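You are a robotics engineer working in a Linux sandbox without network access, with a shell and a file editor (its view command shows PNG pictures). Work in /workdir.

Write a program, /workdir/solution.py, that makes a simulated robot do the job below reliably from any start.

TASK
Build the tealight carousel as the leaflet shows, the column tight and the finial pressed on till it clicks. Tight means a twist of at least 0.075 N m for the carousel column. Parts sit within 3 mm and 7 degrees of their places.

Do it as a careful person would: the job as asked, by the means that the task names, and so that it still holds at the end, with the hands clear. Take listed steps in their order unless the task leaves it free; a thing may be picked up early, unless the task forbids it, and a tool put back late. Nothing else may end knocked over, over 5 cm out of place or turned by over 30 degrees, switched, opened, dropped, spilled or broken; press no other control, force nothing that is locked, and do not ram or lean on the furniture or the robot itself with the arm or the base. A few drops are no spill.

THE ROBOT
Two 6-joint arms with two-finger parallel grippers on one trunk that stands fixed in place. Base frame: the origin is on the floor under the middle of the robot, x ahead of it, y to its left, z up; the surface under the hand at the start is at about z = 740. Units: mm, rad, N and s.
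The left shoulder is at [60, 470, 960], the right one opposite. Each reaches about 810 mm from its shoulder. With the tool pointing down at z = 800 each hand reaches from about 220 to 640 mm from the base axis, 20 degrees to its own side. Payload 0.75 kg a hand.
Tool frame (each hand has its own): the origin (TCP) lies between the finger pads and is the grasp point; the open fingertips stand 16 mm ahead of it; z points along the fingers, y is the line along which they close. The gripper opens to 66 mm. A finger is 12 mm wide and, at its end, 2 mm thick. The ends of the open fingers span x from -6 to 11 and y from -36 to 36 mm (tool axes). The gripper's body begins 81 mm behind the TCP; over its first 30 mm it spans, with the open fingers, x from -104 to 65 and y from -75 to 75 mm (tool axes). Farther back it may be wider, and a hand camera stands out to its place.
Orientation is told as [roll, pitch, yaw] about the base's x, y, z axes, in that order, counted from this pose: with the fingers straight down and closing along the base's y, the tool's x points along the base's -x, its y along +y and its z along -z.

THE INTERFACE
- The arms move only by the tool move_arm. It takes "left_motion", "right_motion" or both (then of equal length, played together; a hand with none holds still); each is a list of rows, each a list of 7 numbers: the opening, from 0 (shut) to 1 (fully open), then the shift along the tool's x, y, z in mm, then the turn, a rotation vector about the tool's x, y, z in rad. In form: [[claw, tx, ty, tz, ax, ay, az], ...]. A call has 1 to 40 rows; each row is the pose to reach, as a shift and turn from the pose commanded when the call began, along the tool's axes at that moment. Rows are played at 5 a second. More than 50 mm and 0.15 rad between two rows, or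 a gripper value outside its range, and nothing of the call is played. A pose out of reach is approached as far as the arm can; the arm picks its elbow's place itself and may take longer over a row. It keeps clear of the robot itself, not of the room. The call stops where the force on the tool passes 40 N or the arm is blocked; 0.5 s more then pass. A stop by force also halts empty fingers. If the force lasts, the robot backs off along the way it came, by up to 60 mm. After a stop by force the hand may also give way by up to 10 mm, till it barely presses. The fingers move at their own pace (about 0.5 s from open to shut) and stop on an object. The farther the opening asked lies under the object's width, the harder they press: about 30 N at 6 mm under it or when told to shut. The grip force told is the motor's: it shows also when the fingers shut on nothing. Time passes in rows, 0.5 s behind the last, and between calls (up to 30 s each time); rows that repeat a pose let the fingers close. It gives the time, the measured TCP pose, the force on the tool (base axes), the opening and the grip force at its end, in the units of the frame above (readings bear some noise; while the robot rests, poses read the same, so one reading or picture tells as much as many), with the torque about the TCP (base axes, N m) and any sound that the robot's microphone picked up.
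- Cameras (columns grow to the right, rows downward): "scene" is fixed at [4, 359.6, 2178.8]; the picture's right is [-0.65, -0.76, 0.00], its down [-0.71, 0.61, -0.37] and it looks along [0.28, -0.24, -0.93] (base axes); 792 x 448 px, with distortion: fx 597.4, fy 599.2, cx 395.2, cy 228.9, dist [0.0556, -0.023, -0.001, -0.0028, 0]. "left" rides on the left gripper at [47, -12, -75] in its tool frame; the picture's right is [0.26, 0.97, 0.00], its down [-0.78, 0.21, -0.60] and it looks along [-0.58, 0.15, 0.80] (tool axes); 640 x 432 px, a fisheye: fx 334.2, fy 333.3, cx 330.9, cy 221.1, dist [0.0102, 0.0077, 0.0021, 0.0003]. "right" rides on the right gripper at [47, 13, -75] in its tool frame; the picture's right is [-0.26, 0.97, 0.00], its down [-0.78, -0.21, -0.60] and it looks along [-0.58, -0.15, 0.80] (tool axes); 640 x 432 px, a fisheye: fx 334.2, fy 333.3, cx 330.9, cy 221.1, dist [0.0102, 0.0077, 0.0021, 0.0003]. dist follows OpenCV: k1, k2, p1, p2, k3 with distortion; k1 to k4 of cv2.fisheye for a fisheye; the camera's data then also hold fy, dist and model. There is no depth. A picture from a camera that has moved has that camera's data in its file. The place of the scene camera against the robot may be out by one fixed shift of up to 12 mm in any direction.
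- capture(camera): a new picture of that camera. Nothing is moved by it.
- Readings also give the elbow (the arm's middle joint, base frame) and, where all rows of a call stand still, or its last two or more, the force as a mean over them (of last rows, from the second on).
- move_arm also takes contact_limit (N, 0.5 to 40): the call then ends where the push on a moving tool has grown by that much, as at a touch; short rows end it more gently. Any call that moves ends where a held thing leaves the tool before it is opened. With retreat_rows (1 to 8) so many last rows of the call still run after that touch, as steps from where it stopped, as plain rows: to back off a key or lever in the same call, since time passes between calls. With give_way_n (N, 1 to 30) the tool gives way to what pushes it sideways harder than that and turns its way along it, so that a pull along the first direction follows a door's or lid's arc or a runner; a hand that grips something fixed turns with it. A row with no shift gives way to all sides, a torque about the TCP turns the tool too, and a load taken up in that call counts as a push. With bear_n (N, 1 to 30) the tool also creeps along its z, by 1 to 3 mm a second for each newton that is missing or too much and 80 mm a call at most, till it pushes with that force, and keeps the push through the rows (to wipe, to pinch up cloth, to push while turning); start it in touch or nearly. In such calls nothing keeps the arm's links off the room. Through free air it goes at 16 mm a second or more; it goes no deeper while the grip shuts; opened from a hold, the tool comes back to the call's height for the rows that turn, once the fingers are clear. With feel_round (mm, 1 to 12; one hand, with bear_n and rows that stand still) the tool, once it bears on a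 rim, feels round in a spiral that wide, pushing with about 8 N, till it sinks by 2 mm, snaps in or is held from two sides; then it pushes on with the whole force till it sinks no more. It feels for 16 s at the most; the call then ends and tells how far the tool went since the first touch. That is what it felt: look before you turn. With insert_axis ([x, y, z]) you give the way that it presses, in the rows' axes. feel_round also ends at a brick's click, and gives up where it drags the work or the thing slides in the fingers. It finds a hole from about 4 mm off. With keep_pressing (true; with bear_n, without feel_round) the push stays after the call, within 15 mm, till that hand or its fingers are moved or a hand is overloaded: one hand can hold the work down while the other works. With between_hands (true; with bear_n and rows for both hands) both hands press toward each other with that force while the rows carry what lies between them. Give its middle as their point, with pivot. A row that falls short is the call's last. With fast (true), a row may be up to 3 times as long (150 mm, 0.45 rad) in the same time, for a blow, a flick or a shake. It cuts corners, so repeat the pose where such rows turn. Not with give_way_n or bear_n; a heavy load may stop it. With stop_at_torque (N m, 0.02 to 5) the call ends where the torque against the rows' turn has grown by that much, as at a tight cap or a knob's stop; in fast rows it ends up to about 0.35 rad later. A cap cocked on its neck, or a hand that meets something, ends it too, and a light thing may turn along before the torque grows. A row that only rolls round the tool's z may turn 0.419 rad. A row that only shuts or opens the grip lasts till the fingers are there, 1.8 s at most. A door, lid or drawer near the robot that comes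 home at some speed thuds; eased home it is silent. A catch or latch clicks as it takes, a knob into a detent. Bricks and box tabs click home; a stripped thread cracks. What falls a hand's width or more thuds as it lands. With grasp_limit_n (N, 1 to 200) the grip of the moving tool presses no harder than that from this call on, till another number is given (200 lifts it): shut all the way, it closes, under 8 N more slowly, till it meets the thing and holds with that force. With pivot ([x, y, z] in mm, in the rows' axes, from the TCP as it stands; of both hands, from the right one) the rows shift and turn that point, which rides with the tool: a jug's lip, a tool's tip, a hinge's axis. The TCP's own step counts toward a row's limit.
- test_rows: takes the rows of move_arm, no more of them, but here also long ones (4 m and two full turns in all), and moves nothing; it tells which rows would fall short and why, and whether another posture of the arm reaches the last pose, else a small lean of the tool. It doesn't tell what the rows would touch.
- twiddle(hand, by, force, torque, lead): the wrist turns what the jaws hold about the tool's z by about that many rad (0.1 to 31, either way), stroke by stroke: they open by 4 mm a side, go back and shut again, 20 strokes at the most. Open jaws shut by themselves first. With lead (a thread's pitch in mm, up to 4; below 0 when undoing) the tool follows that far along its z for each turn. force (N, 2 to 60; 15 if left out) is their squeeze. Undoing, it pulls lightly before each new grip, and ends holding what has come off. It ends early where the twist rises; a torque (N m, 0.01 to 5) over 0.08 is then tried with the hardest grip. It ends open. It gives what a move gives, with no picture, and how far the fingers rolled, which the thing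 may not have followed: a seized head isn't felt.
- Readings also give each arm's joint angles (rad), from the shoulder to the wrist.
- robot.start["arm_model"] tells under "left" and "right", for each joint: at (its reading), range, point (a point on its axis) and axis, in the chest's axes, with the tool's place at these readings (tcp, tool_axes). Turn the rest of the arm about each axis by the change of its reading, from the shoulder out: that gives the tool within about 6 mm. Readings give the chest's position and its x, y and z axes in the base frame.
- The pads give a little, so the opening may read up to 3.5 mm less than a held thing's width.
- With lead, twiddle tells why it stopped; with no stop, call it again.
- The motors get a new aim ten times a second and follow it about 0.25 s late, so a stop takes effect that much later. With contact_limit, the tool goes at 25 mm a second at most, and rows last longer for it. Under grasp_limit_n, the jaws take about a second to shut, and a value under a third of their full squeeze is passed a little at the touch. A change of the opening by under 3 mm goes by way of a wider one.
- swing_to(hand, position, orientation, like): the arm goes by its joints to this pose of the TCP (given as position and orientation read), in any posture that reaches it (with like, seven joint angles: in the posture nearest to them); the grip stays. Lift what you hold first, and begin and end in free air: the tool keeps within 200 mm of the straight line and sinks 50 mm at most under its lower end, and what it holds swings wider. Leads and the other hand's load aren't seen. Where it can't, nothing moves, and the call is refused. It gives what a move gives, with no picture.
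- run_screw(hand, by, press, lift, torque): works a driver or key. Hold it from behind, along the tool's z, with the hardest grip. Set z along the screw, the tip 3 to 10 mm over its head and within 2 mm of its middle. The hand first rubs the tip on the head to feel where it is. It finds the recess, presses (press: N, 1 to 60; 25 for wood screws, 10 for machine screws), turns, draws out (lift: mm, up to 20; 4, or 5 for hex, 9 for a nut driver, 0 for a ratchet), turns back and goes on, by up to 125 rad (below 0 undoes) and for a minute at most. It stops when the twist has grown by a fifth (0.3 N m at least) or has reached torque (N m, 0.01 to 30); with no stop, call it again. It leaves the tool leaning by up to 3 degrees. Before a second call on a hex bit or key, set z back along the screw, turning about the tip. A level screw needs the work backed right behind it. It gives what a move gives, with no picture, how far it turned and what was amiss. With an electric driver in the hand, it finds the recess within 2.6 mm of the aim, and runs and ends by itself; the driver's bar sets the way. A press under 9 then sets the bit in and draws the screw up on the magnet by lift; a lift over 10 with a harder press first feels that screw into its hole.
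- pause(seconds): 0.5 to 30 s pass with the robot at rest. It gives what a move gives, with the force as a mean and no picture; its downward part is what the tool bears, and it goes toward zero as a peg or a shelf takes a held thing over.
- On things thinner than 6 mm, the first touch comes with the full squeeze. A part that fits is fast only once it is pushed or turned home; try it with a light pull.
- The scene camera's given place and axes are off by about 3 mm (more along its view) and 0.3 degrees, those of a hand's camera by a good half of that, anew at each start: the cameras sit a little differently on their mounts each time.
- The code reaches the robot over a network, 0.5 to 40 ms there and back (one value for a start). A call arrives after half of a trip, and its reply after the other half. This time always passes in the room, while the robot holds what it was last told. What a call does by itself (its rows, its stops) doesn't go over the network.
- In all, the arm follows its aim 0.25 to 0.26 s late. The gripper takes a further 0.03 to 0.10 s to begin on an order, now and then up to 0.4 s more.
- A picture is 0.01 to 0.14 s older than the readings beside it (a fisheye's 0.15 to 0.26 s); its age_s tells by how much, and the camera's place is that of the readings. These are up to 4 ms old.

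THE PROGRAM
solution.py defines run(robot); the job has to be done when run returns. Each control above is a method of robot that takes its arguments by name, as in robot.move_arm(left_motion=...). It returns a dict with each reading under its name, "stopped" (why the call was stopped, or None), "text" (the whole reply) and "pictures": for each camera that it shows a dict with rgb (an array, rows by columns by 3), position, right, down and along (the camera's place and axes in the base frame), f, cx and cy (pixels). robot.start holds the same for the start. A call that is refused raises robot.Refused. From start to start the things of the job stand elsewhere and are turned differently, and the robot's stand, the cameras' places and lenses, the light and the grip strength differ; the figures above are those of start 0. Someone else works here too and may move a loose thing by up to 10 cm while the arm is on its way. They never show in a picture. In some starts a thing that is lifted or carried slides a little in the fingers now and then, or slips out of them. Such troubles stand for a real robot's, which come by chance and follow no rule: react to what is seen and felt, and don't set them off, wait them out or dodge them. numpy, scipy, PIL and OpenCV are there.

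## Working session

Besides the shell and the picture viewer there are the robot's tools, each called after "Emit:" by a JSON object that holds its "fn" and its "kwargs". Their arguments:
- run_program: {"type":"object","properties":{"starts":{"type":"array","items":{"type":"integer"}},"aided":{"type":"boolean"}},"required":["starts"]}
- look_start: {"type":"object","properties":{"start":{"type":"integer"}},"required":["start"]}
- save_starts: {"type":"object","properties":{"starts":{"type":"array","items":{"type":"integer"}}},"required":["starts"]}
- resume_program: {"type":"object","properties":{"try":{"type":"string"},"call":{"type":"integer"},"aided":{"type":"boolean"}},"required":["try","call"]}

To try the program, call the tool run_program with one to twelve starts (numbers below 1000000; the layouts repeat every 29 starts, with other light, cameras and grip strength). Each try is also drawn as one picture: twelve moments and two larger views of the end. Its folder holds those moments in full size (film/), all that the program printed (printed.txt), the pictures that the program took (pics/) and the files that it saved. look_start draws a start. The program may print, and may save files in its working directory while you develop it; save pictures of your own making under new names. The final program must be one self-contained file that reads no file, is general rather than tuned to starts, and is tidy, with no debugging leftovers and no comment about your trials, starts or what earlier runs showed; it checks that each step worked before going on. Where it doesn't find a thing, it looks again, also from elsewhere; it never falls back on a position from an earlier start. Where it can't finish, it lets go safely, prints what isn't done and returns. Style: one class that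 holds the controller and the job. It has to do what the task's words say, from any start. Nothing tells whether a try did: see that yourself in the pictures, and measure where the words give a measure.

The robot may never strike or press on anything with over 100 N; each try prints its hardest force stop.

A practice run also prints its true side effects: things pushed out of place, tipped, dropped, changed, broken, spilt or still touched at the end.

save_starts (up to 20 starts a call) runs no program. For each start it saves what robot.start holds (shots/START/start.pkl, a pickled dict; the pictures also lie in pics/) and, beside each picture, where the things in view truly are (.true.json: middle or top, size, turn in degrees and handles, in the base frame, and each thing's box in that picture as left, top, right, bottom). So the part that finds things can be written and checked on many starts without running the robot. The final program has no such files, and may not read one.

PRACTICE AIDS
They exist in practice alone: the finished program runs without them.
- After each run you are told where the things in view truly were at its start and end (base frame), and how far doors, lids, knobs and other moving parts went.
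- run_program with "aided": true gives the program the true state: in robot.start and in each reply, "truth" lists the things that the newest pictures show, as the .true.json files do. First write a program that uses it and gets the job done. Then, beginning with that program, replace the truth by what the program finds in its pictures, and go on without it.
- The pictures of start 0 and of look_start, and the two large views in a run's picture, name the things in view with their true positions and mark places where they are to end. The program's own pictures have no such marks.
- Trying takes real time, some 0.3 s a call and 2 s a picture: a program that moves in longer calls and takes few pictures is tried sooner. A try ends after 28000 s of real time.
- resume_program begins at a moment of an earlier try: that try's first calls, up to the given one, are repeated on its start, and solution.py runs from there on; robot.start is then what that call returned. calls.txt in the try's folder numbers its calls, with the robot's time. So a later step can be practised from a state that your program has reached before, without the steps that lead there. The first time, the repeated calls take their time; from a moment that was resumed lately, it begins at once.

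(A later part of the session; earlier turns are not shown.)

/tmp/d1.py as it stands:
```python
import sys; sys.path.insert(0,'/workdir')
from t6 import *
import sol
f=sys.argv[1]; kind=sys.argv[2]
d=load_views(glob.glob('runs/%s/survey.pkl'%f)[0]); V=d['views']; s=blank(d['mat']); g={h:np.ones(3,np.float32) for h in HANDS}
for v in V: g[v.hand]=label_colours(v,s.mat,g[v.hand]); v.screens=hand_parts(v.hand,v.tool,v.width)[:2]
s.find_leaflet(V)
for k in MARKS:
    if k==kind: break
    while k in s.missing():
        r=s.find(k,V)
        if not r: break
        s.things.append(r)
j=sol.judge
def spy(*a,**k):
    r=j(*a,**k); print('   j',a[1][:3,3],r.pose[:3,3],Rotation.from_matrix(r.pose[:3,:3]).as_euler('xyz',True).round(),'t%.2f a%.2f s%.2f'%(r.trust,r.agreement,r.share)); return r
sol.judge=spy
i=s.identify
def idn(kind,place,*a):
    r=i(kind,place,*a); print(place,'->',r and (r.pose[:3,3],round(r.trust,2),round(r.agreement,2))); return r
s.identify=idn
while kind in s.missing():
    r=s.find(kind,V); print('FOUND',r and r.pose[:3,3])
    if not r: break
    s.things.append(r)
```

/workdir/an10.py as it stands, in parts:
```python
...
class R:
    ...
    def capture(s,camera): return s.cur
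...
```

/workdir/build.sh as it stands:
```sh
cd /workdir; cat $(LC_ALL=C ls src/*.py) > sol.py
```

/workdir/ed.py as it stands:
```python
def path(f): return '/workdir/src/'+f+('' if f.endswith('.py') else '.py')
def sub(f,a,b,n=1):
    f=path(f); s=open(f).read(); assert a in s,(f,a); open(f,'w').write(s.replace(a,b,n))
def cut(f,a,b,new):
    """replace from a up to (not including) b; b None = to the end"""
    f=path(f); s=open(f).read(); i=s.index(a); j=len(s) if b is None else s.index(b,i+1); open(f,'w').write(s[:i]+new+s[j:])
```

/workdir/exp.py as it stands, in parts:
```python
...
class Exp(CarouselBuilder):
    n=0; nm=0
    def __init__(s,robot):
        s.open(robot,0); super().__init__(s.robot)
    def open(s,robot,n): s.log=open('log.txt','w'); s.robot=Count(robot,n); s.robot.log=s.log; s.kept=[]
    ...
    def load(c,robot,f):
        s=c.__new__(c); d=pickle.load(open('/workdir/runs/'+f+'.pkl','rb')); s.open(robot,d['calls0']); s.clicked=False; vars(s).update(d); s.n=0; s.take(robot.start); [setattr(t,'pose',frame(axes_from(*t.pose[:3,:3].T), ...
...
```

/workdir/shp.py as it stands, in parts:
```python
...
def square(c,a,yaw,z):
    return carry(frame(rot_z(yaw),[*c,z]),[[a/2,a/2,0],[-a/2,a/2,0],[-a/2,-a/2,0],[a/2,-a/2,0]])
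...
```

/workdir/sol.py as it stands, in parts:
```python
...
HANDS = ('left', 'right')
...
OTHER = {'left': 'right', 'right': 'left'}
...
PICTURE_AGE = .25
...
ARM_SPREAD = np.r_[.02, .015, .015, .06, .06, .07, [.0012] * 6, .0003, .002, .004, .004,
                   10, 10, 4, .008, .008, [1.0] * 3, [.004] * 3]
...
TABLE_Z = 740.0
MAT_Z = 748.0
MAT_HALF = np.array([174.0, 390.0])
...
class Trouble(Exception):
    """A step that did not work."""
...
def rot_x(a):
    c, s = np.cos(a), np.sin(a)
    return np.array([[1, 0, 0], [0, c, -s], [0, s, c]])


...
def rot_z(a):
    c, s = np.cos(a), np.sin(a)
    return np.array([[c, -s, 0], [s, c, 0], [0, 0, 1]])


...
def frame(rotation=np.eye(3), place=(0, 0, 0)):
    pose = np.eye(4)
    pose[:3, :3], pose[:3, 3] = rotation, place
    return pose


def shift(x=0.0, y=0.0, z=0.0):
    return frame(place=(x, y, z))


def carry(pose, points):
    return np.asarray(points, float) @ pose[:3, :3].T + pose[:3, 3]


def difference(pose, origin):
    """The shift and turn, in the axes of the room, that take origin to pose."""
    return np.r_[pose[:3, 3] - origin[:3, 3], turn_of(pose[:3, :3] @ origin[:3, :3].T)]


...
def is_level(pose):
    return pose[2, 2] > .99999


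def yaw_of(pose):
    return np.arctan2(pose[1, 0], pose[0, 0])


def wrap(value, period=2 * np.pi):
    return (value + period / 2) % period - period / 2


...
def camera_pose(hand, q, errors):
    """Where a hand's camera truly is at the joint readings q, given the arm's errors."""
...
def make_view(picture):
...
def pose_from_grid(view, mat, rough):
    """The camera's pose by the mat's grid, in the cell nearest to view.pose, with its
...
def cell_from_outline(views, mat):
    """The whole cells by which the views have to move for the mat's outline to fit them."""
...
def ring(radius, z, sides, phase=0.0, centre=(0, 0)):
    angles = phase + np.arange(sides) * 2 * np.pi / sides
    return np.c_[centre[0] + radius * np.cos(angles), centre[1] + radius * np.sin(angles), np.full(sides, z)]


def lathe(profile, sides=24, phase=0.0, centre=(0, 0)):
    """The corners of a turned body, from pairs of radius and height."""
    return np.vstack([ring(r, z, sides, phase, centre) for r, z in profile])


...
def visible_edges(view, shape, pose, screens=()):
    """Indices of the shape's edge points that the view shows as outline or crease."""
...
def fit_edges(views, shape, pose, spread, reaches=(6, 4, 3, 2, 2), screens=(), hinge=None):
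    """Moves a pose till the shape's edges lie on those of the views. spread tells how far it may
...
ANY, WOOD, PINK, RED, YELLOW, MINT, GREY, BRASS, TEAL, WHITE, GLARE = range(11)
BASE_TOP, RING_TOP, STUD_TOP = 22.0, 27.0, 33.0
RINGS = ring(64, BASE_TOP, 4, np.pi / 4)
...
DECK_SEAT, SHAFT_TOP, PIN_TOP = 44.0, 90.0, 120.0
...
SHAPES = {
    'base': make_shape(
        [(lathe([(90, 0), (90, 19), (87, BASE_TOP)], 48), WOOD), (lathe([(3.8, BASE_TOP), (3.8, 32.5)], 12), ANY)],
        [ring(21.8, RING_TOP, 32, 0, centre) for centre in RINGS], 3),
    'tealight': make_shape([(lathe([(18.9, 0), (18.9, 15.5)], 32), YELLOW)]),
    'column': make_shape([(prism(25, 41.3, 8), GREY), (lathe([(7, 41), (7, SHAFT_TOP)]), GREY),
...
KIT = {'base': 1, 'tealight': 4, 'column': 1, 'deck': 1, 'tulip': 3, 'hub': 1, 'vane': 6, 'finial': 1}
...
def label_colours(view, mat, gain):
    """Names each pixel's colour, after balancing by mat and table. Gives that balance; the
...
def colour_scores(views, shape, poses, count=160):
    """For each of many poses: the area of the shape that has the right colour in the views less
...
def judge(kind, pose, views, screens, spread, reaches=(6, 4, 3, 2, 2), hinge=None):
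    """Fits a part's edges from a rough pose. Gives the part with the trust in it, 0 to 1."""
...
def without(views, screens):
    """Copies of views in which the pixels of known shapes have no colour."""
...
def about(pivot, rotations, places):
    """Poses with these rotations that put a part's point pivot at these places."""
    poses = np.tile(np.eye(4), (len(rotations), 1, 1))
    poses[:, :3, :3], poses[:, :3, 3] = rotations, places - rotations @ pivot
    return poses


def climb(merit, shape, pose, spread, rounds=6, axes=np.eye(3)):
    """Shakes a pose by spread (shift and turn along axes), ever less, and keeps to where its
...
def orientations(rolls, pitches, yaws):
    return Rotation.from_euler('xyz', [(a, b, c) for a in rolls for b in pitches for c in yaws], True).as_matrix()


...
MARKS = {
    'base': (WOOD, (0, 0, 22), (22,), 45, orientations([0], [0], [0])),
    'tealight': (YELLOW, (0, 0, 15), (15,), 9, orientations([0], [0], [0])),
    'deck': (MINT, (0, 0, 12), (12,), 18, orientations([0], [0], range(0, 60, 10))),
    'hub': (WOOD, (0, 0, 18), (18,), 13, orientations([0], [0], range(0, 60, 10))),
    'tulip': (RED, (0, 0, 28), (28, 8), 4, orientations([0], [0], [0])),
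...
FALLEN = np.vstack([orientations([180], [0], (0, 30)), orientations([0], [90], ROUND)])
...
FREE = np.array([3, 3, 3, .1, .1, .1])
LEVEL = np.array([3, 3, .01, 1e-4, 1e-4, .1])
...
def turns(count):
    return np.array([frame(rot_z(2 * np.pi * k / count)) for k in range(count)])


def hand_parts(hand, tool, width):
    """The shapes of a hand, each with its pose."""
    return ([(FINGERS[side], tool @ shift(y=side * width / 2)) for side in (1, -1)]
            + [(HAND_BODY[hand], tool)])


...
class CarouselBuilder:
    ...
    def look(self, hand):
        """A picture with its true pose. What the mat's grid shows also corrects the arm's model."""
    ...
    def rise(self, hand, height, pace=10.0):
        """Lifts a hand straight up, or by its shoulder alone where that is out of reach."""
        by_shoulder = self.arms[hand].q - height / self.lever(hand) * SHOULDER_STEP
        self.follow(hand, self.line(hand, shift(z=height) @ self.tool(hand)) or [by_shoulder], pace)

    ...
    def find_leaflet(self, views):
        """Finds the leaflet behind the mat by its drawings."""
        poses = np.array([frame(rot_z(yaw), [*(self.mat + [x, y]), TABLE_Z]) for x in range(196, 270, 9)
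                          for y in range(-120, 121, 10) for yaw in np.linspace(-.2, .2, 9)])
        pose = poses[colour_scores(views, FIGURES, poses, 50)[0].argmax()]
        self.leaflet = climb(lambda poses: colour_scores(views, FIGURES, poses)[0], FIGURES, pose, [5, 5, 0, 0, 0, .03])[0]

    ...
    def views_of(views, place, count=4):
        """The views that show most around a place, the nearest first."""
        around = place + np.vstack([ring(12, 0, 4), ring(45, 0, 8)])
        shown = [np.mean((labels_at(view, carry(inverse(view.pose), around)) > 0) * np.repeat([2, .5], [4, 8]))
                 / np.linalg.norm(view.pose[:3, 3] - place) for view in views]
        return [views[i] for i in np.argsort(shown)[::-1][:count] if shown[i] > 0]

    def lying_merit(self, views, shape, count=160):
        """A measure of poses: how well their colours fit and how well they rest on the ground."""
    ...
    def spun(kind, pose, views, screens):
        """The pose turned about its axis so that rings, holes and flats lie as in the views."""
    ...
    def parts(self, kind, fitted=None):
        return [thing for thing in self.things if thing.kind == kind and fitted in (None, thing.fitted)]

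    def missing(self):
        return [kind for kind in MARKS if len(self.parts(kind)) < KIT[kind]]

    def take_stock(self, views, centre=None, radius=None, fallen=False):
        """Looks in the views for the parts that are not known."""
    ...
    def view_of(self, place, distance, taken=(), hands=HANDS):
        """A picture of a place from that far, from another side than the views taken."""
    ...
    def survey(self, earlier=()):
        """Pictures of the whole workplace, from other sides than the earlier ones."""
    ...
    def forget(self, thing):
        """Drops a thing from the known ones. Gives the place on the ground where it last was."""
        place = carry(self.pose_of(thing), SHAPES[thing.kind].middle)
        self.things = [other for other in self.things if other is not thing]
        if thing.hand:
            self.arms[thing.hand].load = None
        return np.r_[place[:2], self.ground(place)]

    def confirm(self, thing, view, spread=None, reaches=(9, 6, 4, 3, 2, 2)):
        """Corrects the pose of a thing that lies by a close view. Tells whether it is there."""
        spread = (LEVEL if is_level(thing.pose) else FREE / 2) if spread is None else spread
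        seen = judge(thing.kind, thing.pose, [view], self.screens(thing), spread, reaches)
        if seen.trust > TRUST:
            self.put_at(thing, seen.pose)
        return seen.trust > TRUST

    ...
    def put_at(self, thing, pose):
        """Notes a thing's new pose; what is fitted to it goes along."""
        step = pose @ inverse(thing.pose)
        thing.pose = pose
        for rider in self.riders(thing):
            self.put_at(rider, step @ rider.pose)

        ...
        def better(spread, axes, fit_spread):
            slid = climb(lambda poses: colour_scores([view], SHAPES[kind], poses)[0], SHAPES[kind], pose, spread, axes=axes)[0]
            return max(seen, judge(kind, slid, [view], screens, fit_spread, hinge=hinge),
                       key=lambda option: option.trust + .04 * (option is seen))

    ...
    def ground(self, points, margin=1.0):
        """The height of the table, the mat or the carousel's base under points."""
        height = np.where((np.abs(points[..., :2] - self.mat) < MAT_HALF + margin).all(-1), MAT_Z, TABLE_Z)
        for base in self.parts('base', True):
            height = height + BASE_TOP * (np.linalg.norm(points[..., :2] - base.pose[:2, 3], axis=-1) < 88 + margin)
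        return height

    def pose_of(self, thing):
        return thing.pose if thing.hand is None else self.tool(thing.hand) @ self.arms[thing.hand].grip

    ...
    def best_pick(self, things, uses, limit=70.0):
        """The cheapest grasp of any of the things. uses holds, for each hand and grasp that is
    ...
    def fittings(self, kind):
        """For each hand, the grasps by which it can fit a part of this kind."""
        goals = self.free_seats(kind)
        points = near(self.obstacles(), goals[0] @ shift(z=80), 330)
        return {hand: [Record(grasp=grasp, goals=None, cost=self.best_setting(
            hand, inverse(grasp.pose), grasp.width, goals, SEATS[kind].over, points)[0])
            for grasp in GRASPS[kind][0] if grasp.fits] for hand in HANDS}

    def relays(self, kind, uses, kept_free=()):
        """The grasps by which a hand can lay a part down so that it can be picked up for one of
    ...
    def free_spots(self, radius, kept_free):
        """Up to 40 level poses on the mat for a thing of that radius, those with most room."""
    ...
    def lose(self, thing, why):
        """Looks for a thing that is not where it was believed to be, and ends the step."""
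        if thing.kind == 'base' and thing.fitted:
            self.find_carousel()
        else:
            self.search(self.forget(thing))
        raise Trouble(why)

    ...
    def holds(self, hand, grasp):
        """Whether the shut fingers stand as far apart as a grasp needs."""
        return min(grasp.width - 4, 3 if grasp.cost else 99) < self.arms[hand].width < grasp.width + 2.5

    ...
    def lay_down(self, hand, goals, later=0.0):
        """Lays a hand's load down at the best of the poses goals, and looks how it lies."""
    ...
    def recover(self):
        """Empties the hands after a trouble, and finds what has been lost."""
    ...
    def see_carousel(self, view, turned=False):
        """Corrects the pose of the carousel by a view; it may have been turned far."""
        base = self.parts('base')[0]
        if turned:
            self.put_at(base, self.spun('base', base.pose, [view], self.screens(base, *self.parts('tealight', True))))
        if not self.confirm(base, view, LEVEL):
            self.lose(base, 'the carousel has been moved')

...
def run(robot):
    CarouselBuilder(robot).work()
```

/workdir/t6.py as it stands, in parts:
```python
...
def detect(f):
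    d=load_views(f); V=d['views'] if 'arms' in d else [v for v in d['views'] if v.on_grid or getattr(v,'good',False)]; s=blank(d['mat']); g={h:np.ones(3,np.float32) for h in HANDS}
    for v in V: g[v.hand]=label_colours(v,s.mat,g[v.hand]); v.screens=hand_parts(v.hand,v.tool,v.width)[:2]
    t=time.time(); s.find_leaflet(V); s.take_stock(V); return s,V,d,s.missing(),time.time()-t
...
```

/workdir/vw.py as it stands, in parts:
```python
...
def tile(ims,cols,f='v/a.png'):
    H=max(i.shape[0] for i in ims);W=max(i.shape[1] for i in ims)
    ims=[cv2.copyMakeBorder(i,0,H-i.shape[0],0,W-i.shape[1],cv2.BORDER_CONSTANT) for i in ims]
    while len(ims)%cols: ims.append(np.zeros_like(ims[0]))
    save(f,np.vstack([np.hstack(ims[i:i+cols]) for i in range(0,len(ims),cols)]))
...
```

View /workdir/v/a.png

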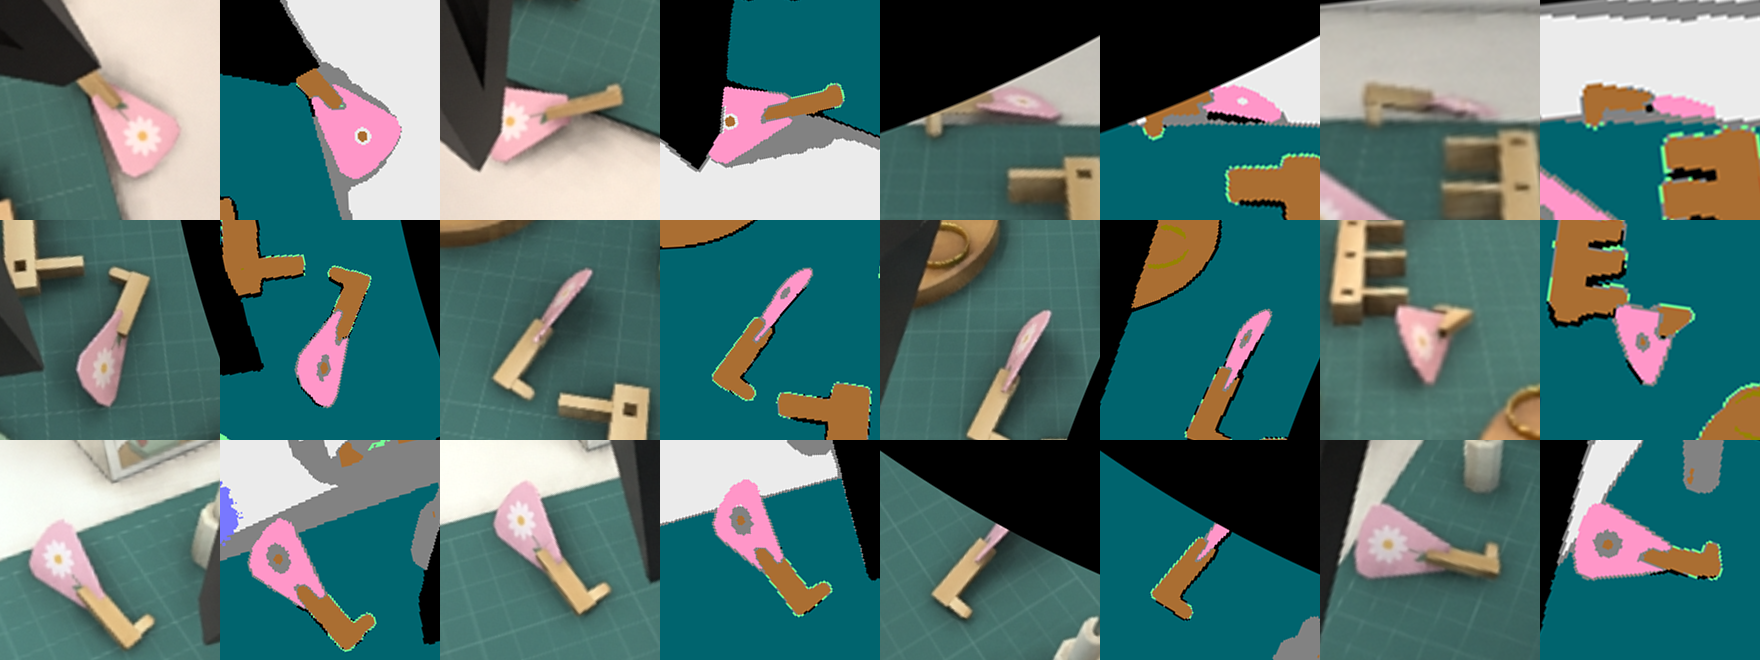

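```bash
cd /workdir; cat > /tmp/e2.py <<'EOF'
import sys; sys.path.insert(0,'/workdir')
from ed import sub,cut
# ---- look / locate
cut('c_ctrl',"    def look(self, hand):","    # ------------------------------------------------------------------ moving",'''    def look(self, hand):
        """A picture with its true pose."""
        arm, other = self.arms[hand], OTHER[hand]
        time.sleep(PICTURE_AGE)
        view = make_view(self.robot.capture(camera=hand)['pictures'][hand])
        view.hand, view.width, view.q = hand, arm.width, arm.q
        view.screens = hand_parts(other, self.tool(other), self.arms[other].width)
        self.locate(view)
        return view

    def locate(self, view):
        """Works out where a picture was taken. What the mat's grid shows also corrects the arm's model."""
        hand, arm = view.hand, self.arms[view.hand]
        view.pose = expected = camera_pose(hand, view.q, arm.errors)
        found = pose_from_grid(view, self.mat, arm.sightings < 4) or pose_from_grid(view, self.mat, True)
        view.on_grid = False
        if found:
            view.pose, covariance = found
            if not arm.sightings:
                view.pose[:2, 3] += cell_from_outline([view], self.mat)
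            slopes = np.array([difference(camera_pose(hand, view.q, arm.errors + step), expected)
                               for step in np.diag(ARM_SPREAD / 10)]).T / (ARM_SPREAD / 10)
            miss = difference(view.pose, expected)
            spread = slopes @ arm.covariance @ slopes.T + covariance + np.diag([.15] * 3 + [.0007] * 3) ** 2
            view.surprise, view.miss = miss @ np.linalg.solve(spread, miss), miss
            if view.surprise < 400:
                gain = arm.covariance @ slopes.T @ inverse(spread)
                arm.errors = arm.errors + gain @ miss
                arm.covariance = arm.covariance - gain @ spread @ gain.T
                arm.sightings += 1
                view.on_grid = True
        if not view.on_grid or np.trace(covariance[:3, :3]) > .3:
            view.pose = camera_pose(hand, view.q, arm.errors)
        view.tool = view.pose @ inverse(arm.mount)
        view.screens = hand_parts(hand, view.tool, view.width)[:2] + view.screens[-3:]
        arm.gain = label_colours(view, self.mat, arm.gain)

''')
sub('cf_find','''            if not cells.any():
                views[hand] = own
''','''            if not cells.any():
                views[hand] = own
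                for view in own:
                    if not view.on_grid:
                        self.locate(view)
''')
cut('cf_find',"    def search(self, place=None):","    def forget(self",'''    def search_near(self, place):
        """Looks round a place, from up to four sides, for the parts that are not known."""
        views, known = [], len(self.things)
        for count in range(4):
            views += self.view_of(place, 270, views)
            if count and views:
                self.take_stock(views, place, 150, count > 1)
            if len(self.things) > known:
                if count == 3 or min(thing.trust for thing in self.things[known:]) > SURE:
                    return
                del self.things[known:]

    def search(self, place=None):
        """Finds the parts that are not known: around a place first, then everywhere."""
        views = []
        if place is not None:
            self.search_near(place)
        for again in (False, True):
            if self.missing():
                known = len(self.things)
                views += self.survey(views)
                self.find_leaflet(views)
                self.take_stock(views)
                if again or place is not None:
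                    self.take_stock(views, fallen=True)
                for thing in self.things[known:]:
                    if thing.trust <= SURE:
                        self.search_near(self.forget(thing))

''')
sub('b3x_colour',"TRUST = .42\n","# The trust that a fit needs to count at all, and to need no second look.\nTRUST, SURE = .42, .6\n")
sub('b3x_colour',"'deck': (2 * np.pi / 3, 2)","'deck': (2 * np.pi / 3, 6)")
sub('cf_find',"unrest = np.maximum(-gap - 1, 0) + np.clip(gap - 2, 0, 10) / 4","unrest = (np.minimum(gap, -1) ** 2 - 1) / 2 + np.clip(gap - 2, 0, 10) / 4")
sub('cf_find',"ring(shape.radius, 0, 4))) and kind != 'base'","ring(shape.radius, 0, 12))) and kind != 'base'")
sub('cf_find','''        shape = SHAPES[kind]
        pose = fit_edges(views, shape, pose, LEVEL, (8, 5, 3), screens)[0]
        options = [fit_edges(views[:2], shape, pose @ frame(rot_z(period * k / count)), LEVEL, (5, 2), screens)
''','''        shape, spread = SHAPES[kind], LEVEL if kind == 'base' else FREE
        pose = fit_edges(views, shape, pose, LEVEL, (8, 5, 3), screens)[0]
        options = [fit_edges(views[:2], shape, pose @ frame(rot_z(period * k / count)), spread, (6, 3, 2), screens)
''')
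sub('cf_find',"views = without(views, [screen for screen in screens if screen[0] is not SHAPES['base'] or not fallen])",
 """views = without(views, [(SHAPES[thing.kind], self.pose_of(thing)) for thing in self.things
                                if not (fallen and thing.fitted) or MARKS[thing.kind][0] == MARKS[kind][0]])""")
sub('cf_find',"key=lambda option: option.trust + .04 * (option is seen))","key=lambda option: option.trust - .015 * np.linalg.norm(difference(option.pose, pose)[:3]) + .03 * (option is seen))")
# ---- ground
cut('d_plan',"    def ground(self","    def pose_of",'''    def ground(self, points, margin=1.0):
        """The height of the table, the mat or the carousel's flat tops under points."""
        height = np.where((np.abs(points[..., :2] - self.mat) < MAT_HALF + margin).all(-1), MAT_Z, TABLE_Z)
        for thing in self.things:
            if thing.fitted and thing.kind in TOPS:
                radius, top = TOPS[thing.kind]
                over = np.square(points[..., :2] - thing.pose[:2, 3]).sum(-1) < (radius + margin) ** 2
                height = np.maximum(height, over * (thing.pose[2, 3] + top))
        return height

''')
sub('b2_parts',"RACKS = (","# The radius and the height of the parts' flat tops, on which a thing may come to lie.\nTOPS = {'base': (88, BASE_TOP), 'tealight': (18, 15.5), 'deck': (37, 12)}\nRACKS = (")
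sub('b2_parts',"(lathe([(6, 27), (7.5, 32), (5.2, 39)]), RED)","(lathe([(5.8, 27), (7.3, 32), (5.1, 38.7)]), RED)")
# ---- grasps
sub('b4_reach','''            found.append(Record(pose=pose, width=width, lean=lean, fits=abs(lean) < fitting, cost=cost,
''','''            end_on = np.exp(-((lean - CAMERA_LEAN) / .35) ** 2)
            found.append(Record(pose=pose, width=width, lean=lean, fits=abs(lean) < fitting, cost=cost + slim * end_on,
''')
sub('b4_reach',"fitting=0.0, cost=0.0):","fitting=0.0, cost=0.0, slim=0.0):")
sub('b4_reach','''    put the part in its place."""''','''    put the part in its place. slim is the cost of seeing it end-on, which hides how far it slides."""''')
sub('b4_reach',"RELAY_COST = 7.0\n","RELAY_COST = 7.0\nCAMERA_LEAN = .44\n")
sub('b4_reach',"Y, 5, 15, fitting=.9)","Y, 5, 15, fitting=1.3, slim=5)")
sub('b4_reach',"Y, 3, 16.8, fitting=.9)","Y, 3, 16.8, fitting=1.3, slim=3)")
sub('b4_reach',"Y, 5, 14, fitting=.9)","Y, 5, 14, fitting=1.3)")
sub('b4_reach',"    return q, np.where(slack","    awkward += 4 * np.exp(-np.maximum(slack[:, 2], 0) / .25) * (q[:, 2] < 1.6)\n    return q, np.where(slack")
sub('b4_reach',"for centre in RINGS], 5),","for centre in RINGS], 5, slack=2.9),")
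cut('b4_reach',"def lying_vane","NOTHING =",'''def resting(kind, rotation):
    """The pose in which a part, so turned, touches the level z = 0 with its middle over the origin."""
    pose = about(SHAPES[kind].middle, rotation[None], np.zeros(3))[0]
    return shift(z=-carry(pose, SHAPES[kind].corners)[:, 2].min()) @ pose


def lying(kind, *angles):
    return [resting(kind, orientations([roll], [pitch], [0])[0]) for roll, pitch in angles]


# The poses in which a part may be laid down, the most useful first, each with those from which it
# tips into that pose: a vane lies on its blade or on one of its sides.
RESTS = {kind: [lying(kind, (0, 0))] for kind in KIT}
RESTS.update({kind: [lying(kind, (0, 0)), lying(kind, (0, pitch))]
              for kind, pitch in (('tulip', 88), ('finial', 90), ('column', 90))})
RESTS['vane'] = [lying('vane', (-32, 11.3), (-43, 4), (-15, 3), (0, 3), *((-36, pitch) for pitch in (36, 48, 60))),
                 lying('vane', (-87, -13), *((-87, pitch) for pitch in (36, 48, 60))),
                 lying('vane', (93, -13), (75, -13))]
''')
sub('d_plan','''                falls = [(fall / 8 + 3 * tool[2, 2], shift(z=fall) @ rest)
                         for rest in rests for tool in [poses[0] @ rest @ grasp.pose] if tool[2, 2] < -.3
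''','''                falls = [((fall + carry(rest, SHAPES[kind].middle)[2] * (kind == 'vane')) / 8 + 3 * tool[2, 2] - 1,
                          shift(z=fall) @ rest)
                         for rest in rests for tool in [poses[0] @ rest @ grasp.pose] if tool[2, 2] < -.05
''')
# ---- carousel
cut('f_job',"    def see_carousel(self","def run(robot)",'''    def see_carousel(self, view, turned=False):
        """Corrects the pose of the carousel by a view; it may have been turned far."""
        base = self.parts('base')[0]
        if turned:
            self.put_at(base, self.spun('base', base.pose, [view], self.screens(base, *self.parts('tealight', True))))
        shown = len(visible_edges(view, SHAPES['base'], base.pose, self.screens(base)))
        if shown > 25 and not self.confirm(base, view, LEVEL) and (shown > 60 or not self.parts('deck', True)):
            self.lose(base, 'the carousel has been moved')

    def find_carousel(self):
        """Finds the base again, with all that is fitted to it."""
        base, views = self.parts('base')[0], []
        built = [thing for thing in self.things if thing.fitted]
        for _ in range(4):
            views += self.view_of(base.pose[:3, 3], 330, views)
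            places = np.array([shift(x, y) @ base.pose for x in range(-120, 121, 6) for y in range(-120, 121, 6)])
            merits = sum(colour_scores(views, SHAPES[thing.kind], places @ inverse(base.pose) @ thing.pose, 60)[0]
                         for thing in built if thing.kind in TOPS)
            before = base.pose
            self.put_at(base, fit_edges(views, SHAPES['base'], places[np.argmax(merits)], LEVEL, (12, 8, 5))[0])
            screens = self.screens(base, *self.parts('tealight', True))
            seen = judge('base', self.spun('base', base.pose, views, screens), views, self.screens(base), LEVEL)
            if len(views) > 1 and seen.trust > SURE:
                turned = wrap(yaw_of(seen.pose) - yaw_of(before), np.pi / 2)
                return self.put_at(base, frame(rot_z(yaw_of(before) + turned), [*seen.pose[:2, 3], MAT_Z]))
            self.put_at(base, before)
        raise Trouble('the carousel is not found')


''')
sub('e_hand','''            raise Trouble(f'the {host.kind} does not show')''','''            self.lose(self.parts('base')[0], f'the {host.kind} does not show')''')
sub('e_hand','''        self.rise(hand, 28)
''','''        load, height = self.pose_of(self.arms[hand].load), 28.0
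        for column in self.parts('column', True):
            if np.linalg.norm((load - column.pose)[:2, 3]) < 45:
                height = max(height, (column.pose - load)[2, 3] + PIN_TOP + 20)
        self.rise(hand, height)
''')
cut('f_job',"    def recover(self):","    def place_base",'''    def recover(self):
        """Empties the hands after a trouble, and finds what has been lost."""
        for hand, arm in self.arms.items():
            if arm.load and self.holds(hand, arm.grasp):
                kind = arm.load.kind
                rests = [RESTS[kind][0][0], resting(kind, self.pose_of(arm.load)[:3, :3])]
                rests = np.array([shift(z=fall) @ rest for fall in (0, 8, 16) for rest in rests])
                spots = (self.free_spots(SHAPES[kind].radius, ())[:, None] @ turns(12)).reshape(-1, 1, 4, 4)
                self.lay_down(hand, (spots @ rests).reshape(-1, 4, 4), np.tile([0, 4, 3, 7, 6, 10], len(spots)))
            elif arm.load:
                self.search(self.forget(arm.load))

''')
cut('d_plan',"        uses, loose = self.fittings(kind)","    def base_goal",'''        uses, loose, laid = self.fittings(kind), self.parts(kind, False), None
        middle = self.parts('base')[0].pose[:2, 3]
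        gaps = [np.linalg.norm(carry(thing.pose, SHAPES[kind].hull)[:, :2] - middle, axis=1).min() for thing in loose]
        for things in ([loose[np.argmin(gaps)]] if min(gaps, default=np.inf) < CROWDED[kind] else [], loose):
            pick = self.best_pick(things, uses, limit)
            if things and not pick:
                laid = laid or self.relays(kind, uses)
                pick = self.best_pick(things, {hand: uses[hand] + laid[hand] for hand in HANDS})
            if pick:
                return pick
        raise Trouble(f'no {kind} can be grasped' if loose else f'no {kind} is found')

''')
sub('d_plan','''        to lay it down better."""''','''        to lay it down better. A part that the growing carousel would cover goes first."""''')
sub('d_plan','''        if best is None:
            raise Trouble(f'no {things[0].kind} can be grasped' if things else 'a part is not found')
        return best
''','''        return best
''')
sub('d_plan','''what is done with it and what that costs."""''','''what is done with it and what that costs. None if all cost more than limit."""''')
sub('e_hand','''        """Takes hold of a thing."""
''','''        """Takes hold of a thing."""
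        if pick is None:
            raise Trouble('a thing cannot be grasped')
''')
sub('b4_reach',"ROTORS = ('deck', 'hub')\n","""ROTORS = ('deck', 'hub')
# How near to the carousel's axis a loose part is hard to get at once more is built.
CROWDED = {**{kind: 90 for kind in KIT}, 'vane': 190}
""")
sub('d_plan',"hit = room < min(7, np.linalg.norm(points, axis=1).min() - 91)","""hit = room < min(7, np.linalg.norm(points, axis=1).min() - 91)
                hit |= np.linalg.norm(points - ways[:, None], axis=2).min(1) < {'vane': 115, 'finial': 170}.get(thing.kind, 0)""")
sub('f_job',"kept_free = [(goal - way * share, 105) for share in (0, .5, 1)]","kept_free = [(goal - way * share, 105) for share in (.5, 1)] + [(goal, 105 if thing.kind == 'tealight' else 170)]")
sub('f_job','''        if np.linalg.norm(way) < 9:
            base.fitted = True
            return True
''','')
sub('f_job','''        moved, points =''','''        if np.linalg.norm(way) < 9:
            base.fitted = True
            return True
        moved, points =''')
EOF
python /tmp/e2.py; sh build.sh; grep -n "lying_vane" sol.py t7.py exp.py; sed -i 's/def __init__(s,robot):/def __init__(s,robot):/' exp.py; cat > t13.py <<'EOF'
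EOF
python - <<'EOF'
s=open('/workdir/t6.py').read()
s=s.replace("V=d['views'] if 'arms' in d else","V=[v for v in d['views'] if v.on_grid] if 'arms' in d else")
open('/workdir/t6.py','w').write(s)
EOF
(python t6.py '0*' 0 1 2 3 4 5 6 7 8 9 10 11 12 13 > v/g1.txt 2>&1 & python t6.py '0*' 14 15 17 19 20 21 22 23 24 25 26 27 28 > v/g2.txt 2>&1; wait); cut -c1-220 v/g1.txt v/g2.txt
```

```text
0 14 L [209. -81.] 2 0.85 [array([116., 150.])]  [] 13s
1 13 L [225. -33.] 4 0.81 [array([116., 150.])] va53(e1 t57/88 a0.49 s0.59) va53(e1 t91/88 a0.74 s0.39) [] 27s
2 14 L [210.  17.] 4 0.86 [array([116., 150.])] va87(e3 t31/31 a0.94 s0.81) [] 13s
3 12 L [233. -30.] 6 0.89 [array([115., 150.])]  [] 13s
4 12 L [236.  -8.] 0 0.87 [array([115., 150.])] tu63(e3 t3/0 a0.69 s0.59) va83(e8 t173/8 a0.83 s0.84) va62(e5 t157/138 a0.60 s0.64) [] 21s
5 14 L [223.  52.] -6 0.84 [array([115., 150.])] te74(e1 t10/17 a0.73 s0.76) [] 14s
6 14 L [232. -35.] 0 0.84 [array([115., 150.])]  [] 14s
7 9 L [236. -11.] -12 0.88 [array([115., 150.])] va48(e10 t55/37 a0.47 s0.50) [] 17s
8 11 L [227. -95.] 4 0.88 [array([116., 150.])] va60(e1 t33/33 a0.86 s0.42) [] 17s
9 7 L [223. -19.] -5 0.89 [array([116., 150.])]  [] 10s
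10 8 L [214. -23.] 5 0.86 [array([115., 150.])]  [] 11s
11 11 L [232. -25.] -2 0.89 [array([116., 150.])] va53(e14 t67/40 a0.45 s0.62) [] 15s
12 14 L [233. -15.] -8 0.83 [array([116., 150.])]  [] 13s
13 14 L [220.  17.] -2 0.86 [array([116., 150.])]  [] 12s
14 14 L [199. -33.] -4 0.87 [array([115., 150.])] va56(e1 t61/88 a0.49 s0.64) [] 15s
15 14 L [230.  21.] 4 0.81 [array([115., 150.])] va60(e6 t39/1 a0.53 s0.69) [] 21s
17 14 L [207. -80.] -2 0.85 [array([115., 150.])]  [] 14s
19 14 L [232. -10.] -7 0.86 [array([116., 150.])]  [] 16s
20 14 L [227. -21.] 3 0.87 [array([115., 150.])]  ['tealight'] 15s
21 14 L [219.  69.] 1 0.85 [array([116., 150.])]  [] 13s
22 14 L [207. -30.] -2 0.85 [array([116., 150.])]  [] 13s
23 13 L [222.  19.] 9 0.84 [array([115., 150.])]  [] 14s
24 14 L [193. 105.] -1 0.78 [array([115., 150.])]  [] 14s
25 14 L [219.  46.] 5 0.84 [array([115., 150.])]  ['vane'] 21s
26 13 L [211. -34.] -1 0.83 [array([115., 150.])]  ['vane'] 16s
27 13 L [236.   0.] 3 0.89 [array([115., 150.])] va71(e8 t94/88 a0.72 s0.70) [] 13s
28 14 L [211.  17.] 2 0.82 [array([115., 150.])]  ['vane'] 16s
```

```bash
cd /workdir; python /tmp/d1.py 031_start25 vane | grep -v "   j" | tail -9; python /tmp/d1.py 031_start20 tealight | tail -12;  python /tmp/d1.py 032_start4 vane | head -48
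```

```text
[415.6  431.32 745.  ] -> (array([464.17, 383.23, 761.76]), np.float64(0.87), np.float64(0.88))
FOUND [464.17 383.23 761.76]
[ 463.6  -160.68  753.  ] -> (array([ 438.28, -218.63,  760.95]), np.float64(0.41), np.float64(0.4))
[ 627.6  -380.68  772.  ] -> (array([ 589.17, -426.75,  788.  ]), np.float64(0.37), np.float64(0.36))
[ 635.6  -412.68  745.  ] -> (array([ 627.71, -343.34,  761.16]), np.float64(0.86), np.float64(0.89))
FOUND [ 627.71 -343.34  761.16]
[ 463.6  -160.68  753.  ] -> (array([ 438.28, -218.63,  760.95]), np.float64(0.41), np.float64(0.4))
[ 839.6  -204.68  745.  ] -> (array([ 779.11, -169.03,  751.36]), np.float64(0.0), np.float64(0.12))
FOUND None
   j [ 528.45 -300.47  761.37] [ 528.2  -299.71  761.5 ] [ -31.   12. -110.] t0.91 a0.91 s0.91
   j [ 531.97 -303.64  762.49] [ 533.58 -303.9   771.44] [ 149.   11. -110.] t0.81 a0.79 s0.84
   j [ 529.22 -306.65  766.15] [ 533.46 -303.94  771.75] [ 150.   11. -110.] t0.82 a0.79 s0.85
   j [ 457.06 -395.8   766.59] [ 454.12 -392.44  761.01] [172.   3.  32.] t0.40 a0.36 s0.45
   j [ 533.76 -304.32  772.55] [ 533.52 -303.99  771.87] [ 149.   11. -110.] t0.82 a0.80 s0.84
[ 499.76 -364.92  753.  ] -> (array([ 528.2 , -299.71,  761.5 ]), np.float64(0.91), np.float64(0.91))
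FOUND [ 528.2  -299.71  761.5 ]
   j [ 513.14 -210.18  765.16] [ 512.11 -211.85  763.88] [ -5.   9. 155.] t0.67 a0.54 s0.83
   j [ 510.27 -213.55  767.28] [ 511.61 -212.21  769.61] [166.   5. 158.] t0.53 a0.39 s0.74
   j [ 396.44 -199.79  765.98] [ 395.88 -199.65  767.96] [-70.  10.   5.] t0.53 a0.40 s0.71
   j [ 480.63 -229.36  789.52] [ 482.19 -229.17  791.95] [167.  22. 125.] t0.21 a0.16 s0.27
   j [ 509.69 -211.91  776.86] [ 509.89 -213.01  775.39] [-175.    4.  152.] t0.83 a0.83 s0.84
[ 463.76 -188.92  753.  ] -> (array([ 509.89, -213.01,  775.39]), np.float64(0.83), np.float64(0.83))
FOUND [ 509.89 -213.01  775.39]
   j [469.22 257.04 794.31] [468.65 253.14 792.11] [175.  19. 102.] t0.61 a0.52 s0.73
   j [400.78 340.57 778.26] [399.66 340.53 779.24] [-44.  20. -32.] t0.42 a0.28 s0.65
   j [398.33 330.48 770.32] [394.16 330.82 772.87] [125.   6. -13.] t0.47 a0.34 s0.68
   j [412.44 343.63 779.04] [414.12 342.98 782.42] [143.  19. -35.] t0.35 a0.26 s0.50
   j [470.63 249.26 779.65] [471.27 246.99 771.77] [ -1.  13. 102.] t0.73 a0.68 s0.79
[451.76 295.08 762.  ] -> (array([471.27, 246.99, 771.77]), np.float64(0.73), np.float64(0.68))
FOUND [471.27 246.99 771.77]
   j [ 622.17 -398.73  756.88] [ 624.67 -402.47  753.28] [ -32.   12. -122.] t0.86 a0.88 s0.86
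   j [ 631.57 -408.29  758.64] [ 629.83 -407.89  763.21] [ 148.   10. -122.] t0.80 a0.80 s0.81
   j [ 626.14 -399.06  753.86] [ 624.82 -402.51  753.03] [ -32.   11. -122.] t0.86 a0.87 s0.86
   j [ 615.17 -404.34  774.32] [ 628.72 -407.63  764.62] [ 149.   11. -121.] t0.79 a0.78 s0.80
   j [ 629.64 -408.12  763.97] [ 629.53 -407.81  763.61] [ 148.   11. -121.] t0.79 a0.79 s0.81
[ 591.76 -444.92  754.  ] -> (array([ 624.82, -402.51,  753.03]), np.float64(0.86), np.float64(0.87))
FOUND [ 624.82 -402.51  753.03]
   j [408.14 424.89 751.22] [406.93 424.89 751.58] [139.  -1.   8.] t0.67 a0.59 s0.78
   j [405.88 419.74 752.86] [408.21 416.52 749.03] [-33.  11.   7.] t0.60 a0.52 s0.70
   j [530.35 423.22 751.97] [531.84 422.86 750.44] [ 153.   -1. -175.] t0.32 a0.25 s0.43
   j [530.2  425.28 752.68] [529.27 424.47 752.66] [ -24.   11. -178.] t0.35 a0.30 s0.41
   j [408.18 416.38 741.56] [408.36 417.73 738.16] [-41.  -4.   5.] t0.65 a0.59 s0.72
[459.76 423.08 745.  ] -> (array([406.93, 424.89, 751.58]), np.float64(0.67), np.float64(0.59))
   j [522.54 424.65 756.08] [522.87 427.36 752.6 ] [138.   2.  23.] t0.70 a0.63 s0.80
   j [522.66 426.72 752.83] [521.41 426.84 754.28] [152.   0.  17.] t0.54 a0.41 s0.72
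   j [522.69 425.98 752.8 ] [521.98 423.84 752.21] [-39.  11.  18.] t0.54 a0.44 s0.68
   j [639.85 412.23 753.64] [639.01 413.86 753.01] [-28.  13. 151.] t0.33 a0.27 s0.41
   j [526.03 419.17 742.74] [524.11 419.91 741.71] [-43.   0.  21.] t0.66 a0.59 s0.73
[579.76 435.08 745.  ] -> (array([522.87, 427.36, 752.6 ]), np.float64(0.7), np.float64(0.63))
FOUND [522.87 427.36 752.6 ]
   j [408.14 424.89 751.22] [406.93 424.89 751.58] [139.  -1.   8.] t0.67 a0.59 s0.78
   j [405.88 419.74 752.86] [408.21 416.52 749.03] [-33.  11.   7.] t0.60 a0.52 s0.70
   j [410.2  399.37 764.52] [410.54 402.16 765.22] [154.  13.  23.] t0.38 a0.32 s0.46
   j [523.37 415.52 756.4 ] [520.8  416.51 756.8 ] [150.   8. 172.] t0.28 a0.29 s0.27
   j [408.18 416.38 741.56] [408.36 417.73 738.16] [-41.  -4.   5.] t0.65 a0.59 s0.72
[459.76 423.08 745.  ] -> (array([406.93, 424.89, 751.58]), np.float64(0.67), np.float64(0.59))
   j [395.18 331.97 759.34] [396.88 331.11 758.38] [-60.   4. -27.] t0.00 a0.21 s0.00Traceback (most recent call last):
  File "/tmp/d1.py", line 5, in <module>
    d=load_views(glob.glob('runs/%s/survey.pkl'%f)[0]); V=d['views']; s=blank(d['mat']); g={h:np.ones(3,np.float32) for h in HANDS}
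                 ~~~~~~~~~~~~~~~~~~~~~~~~~~~~~~~~~^^^
IndexError: list index out of range
```

```bash
cd /workdir; cat > /tmp/e3.py <<'EOF'
import sys; sys.path.insert(0,'/workdir')
from ed import sub,cut
sub('cf_find',"unrest = (np.minimum(gap, -1) ** 2 - 1) / 2 + np.clip(gap - 2, 0, 10) / 4","unrest = np.maximum(-gap - 1, 0) + np.clip(gap - 2, 0, 10) / 4")
cut('cf_find',"    def identify(self","    @staticmethod\n    def spun",'''    def rough_poses(self, kind, place, views, level):
        """The poses near a place in which the colours of a part fit the views best."""
        shape, (_, pivot, heights, breadth, rotations) = SHAPES[kind], MARKS[kind]
        reach, pivot = max(breadth / 3, 3), np.array(pivot, float)
        if level:
            tilt = .15 if np.ptp(self.ground(place + ring(shape.radius, 0, 12))) and kind != 'base' else .01
            poses = about(pivot, rotations, np.r_[place[:2], self.ground(place) + heights[0]])
            spread = [reach, reach, 1.5, tilt, tilt, .1]
        else:
            poses = about(pivot, rotations if kind == 'vane' else np.vstack([rotations, FALLEN]), place)
            laid = np.vstack([turns(36) @ shift(*-carry(rests[0], pivot)[:2]) @ rests[0] for rests in RESTS[kind]])
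            poses = np.vstack([poses] + [shift(*spot[:2], self.ground(place)) @ laid
                                         for spot in place + np.vstack([np.zeros(3), ring(10, 0, 6)])])
            spread = [reach, reach, 3, .12, .12, .12]
        merits, merit, found = self.lying_merit(views[:3], shape, 70)(poses), self.lying_merit(views, shape), []
        for _ in range(1 if level else 8):
            pose = poses[merits.argmax()]
            merits[np.einsum('nij,ij->n', poses[:, :3, :3], pose[:3, :3]) > 2.7] = -np.inf
            found.append(climb(merit, shape, pose, spread))
        return [pose for pose, _ in sorted(found, key=lambda option: -option[1])[:5]]

    def identify(self, kind, place, views, screens, fallen):
        """The part of this kind that best explains the views near a place."""
        shape, views = SHAPES[kind], self.views_of(views, place)
        if not views:
            return None
        merit = self.lying_merit(views, shape)

        def fitted(pose, spread=FREE):
            part = judge(kind, pose, views, screens, spread)
            corners = carry(part.pose, shape.corners)
            part.trust *= np.clip(2 + (corners[:, 2] - self.ground(corners, -4)).min() / 4, 0, 1)
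            part.worth = part.trust * part.agreement * max(merit(part.pose[None])[0], 0)
            return part

        best = max((fitted(self.spun(kind, pose, views, screens)) for pose in self.rough_poses(
            kind, place, views, kind == 'base' or kind != 'vane' and not fallen)), key=lambda part: part.worth)
        for _ in range(4 if kind == 'vane' and best.trust > .2 else 0):
            rivals = [fitted(best.pose @ change) for change in MISTAKES]
            if max(rival.worth for rival in rivals) < 1.02 * best.worth:
                if rivals[0].trust > best.trust - .03:
                    best.trust = min(best.trust, SURE)
                break
            best = max(rivals, key=lambda part: part.worth)
        if kind != 'vane' and best.pose[2, 2] > .85:
            middle = carry(best.pose, shape.middle)
            ground = self.ground(middle + ring(12 if shape.radius > 25 else 2, 0, 8)).max()
            level = frame(rot_z(yaw_of(best.pose)), [*middle[:2], ground])
            best = max(best, fitted(level, LEVEL), key=lambda part: part.trust + .06 * is_level(part.pose))
        return best

''')
cut('b3x_colour',"TURNED_OVER =","# The tool's orientations",'''# The changes that take a vane to poses that look much like its own: turned over, rolled, shifted.
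MISTAKES = np.array([shift(x=x, z=6.6) @ frame(rot_x(roll)) @ shift(z=-6.6)
                     for x, roll in ((0, np.pi), (0, 0), (0, .45), (0, -.45), (6, 0), (-6, 0))])
''')
sub('b4_reach',"lying('vane', (93, -13), (75, -13))]","lying('vane', (93, -13), (75, -13)), lying('vane', (138, 0))]")
sub('d_plan',"for rests in RESTS[kind] if len(spots) else ():","for rests in RESTS[kind][:3] if len(spots) else ():")
EOF
python /tmp/e3.py; sh build.sh; cat > t6all.sh <<'EOF'
cd /workdir; (python t6.py '0*' 0 1 2 3 4 5 6 7 8 9 10 11 12 13 > v/g1.txt 2>&1 & python t6.py '0*' 14 15 17 19 20 21 22 23 24 25 26 27 28 > v/g2.txt 2>&1; wait); cat v/g1.txt v/g2.txt | sed 's/ L \[.*\])\]//' | cut -c1-220
EOF
sh t6all.sh
```

```text
0 14  [] 19s
1 13  [] 21s
2 14 va87(e3 t31/31 a0.94 s0.81) [] 19s
3 12  [] 35s
4 12 tu58(e3 t4/0 a0.68 s0.52) [] 28s
5 14 te57(e0 t26/17 a0.44 s0.76) [] 34s
6 14  [] 34s
7 9 va52(e6 t114/0 a0.49 s0.56) [] 23s
8 11  [] 57s
9 7  [] 26s
10 8  [] 28s
11 11  [] 35s
12 14  [] 59s
13 14  [] 30s
14 14  [] 20s
15 14  [] 22s
17 14  [] 34s
19 14  [] 22s
20 14  [] 25s
21 14  [] 20s
22 14  [] 17s
23 13  [] 30s
24 14  [] 30s
25 14  [] 20s
26 13  [] 25s
27 13  [] 27s
28 14  [] 32s
```

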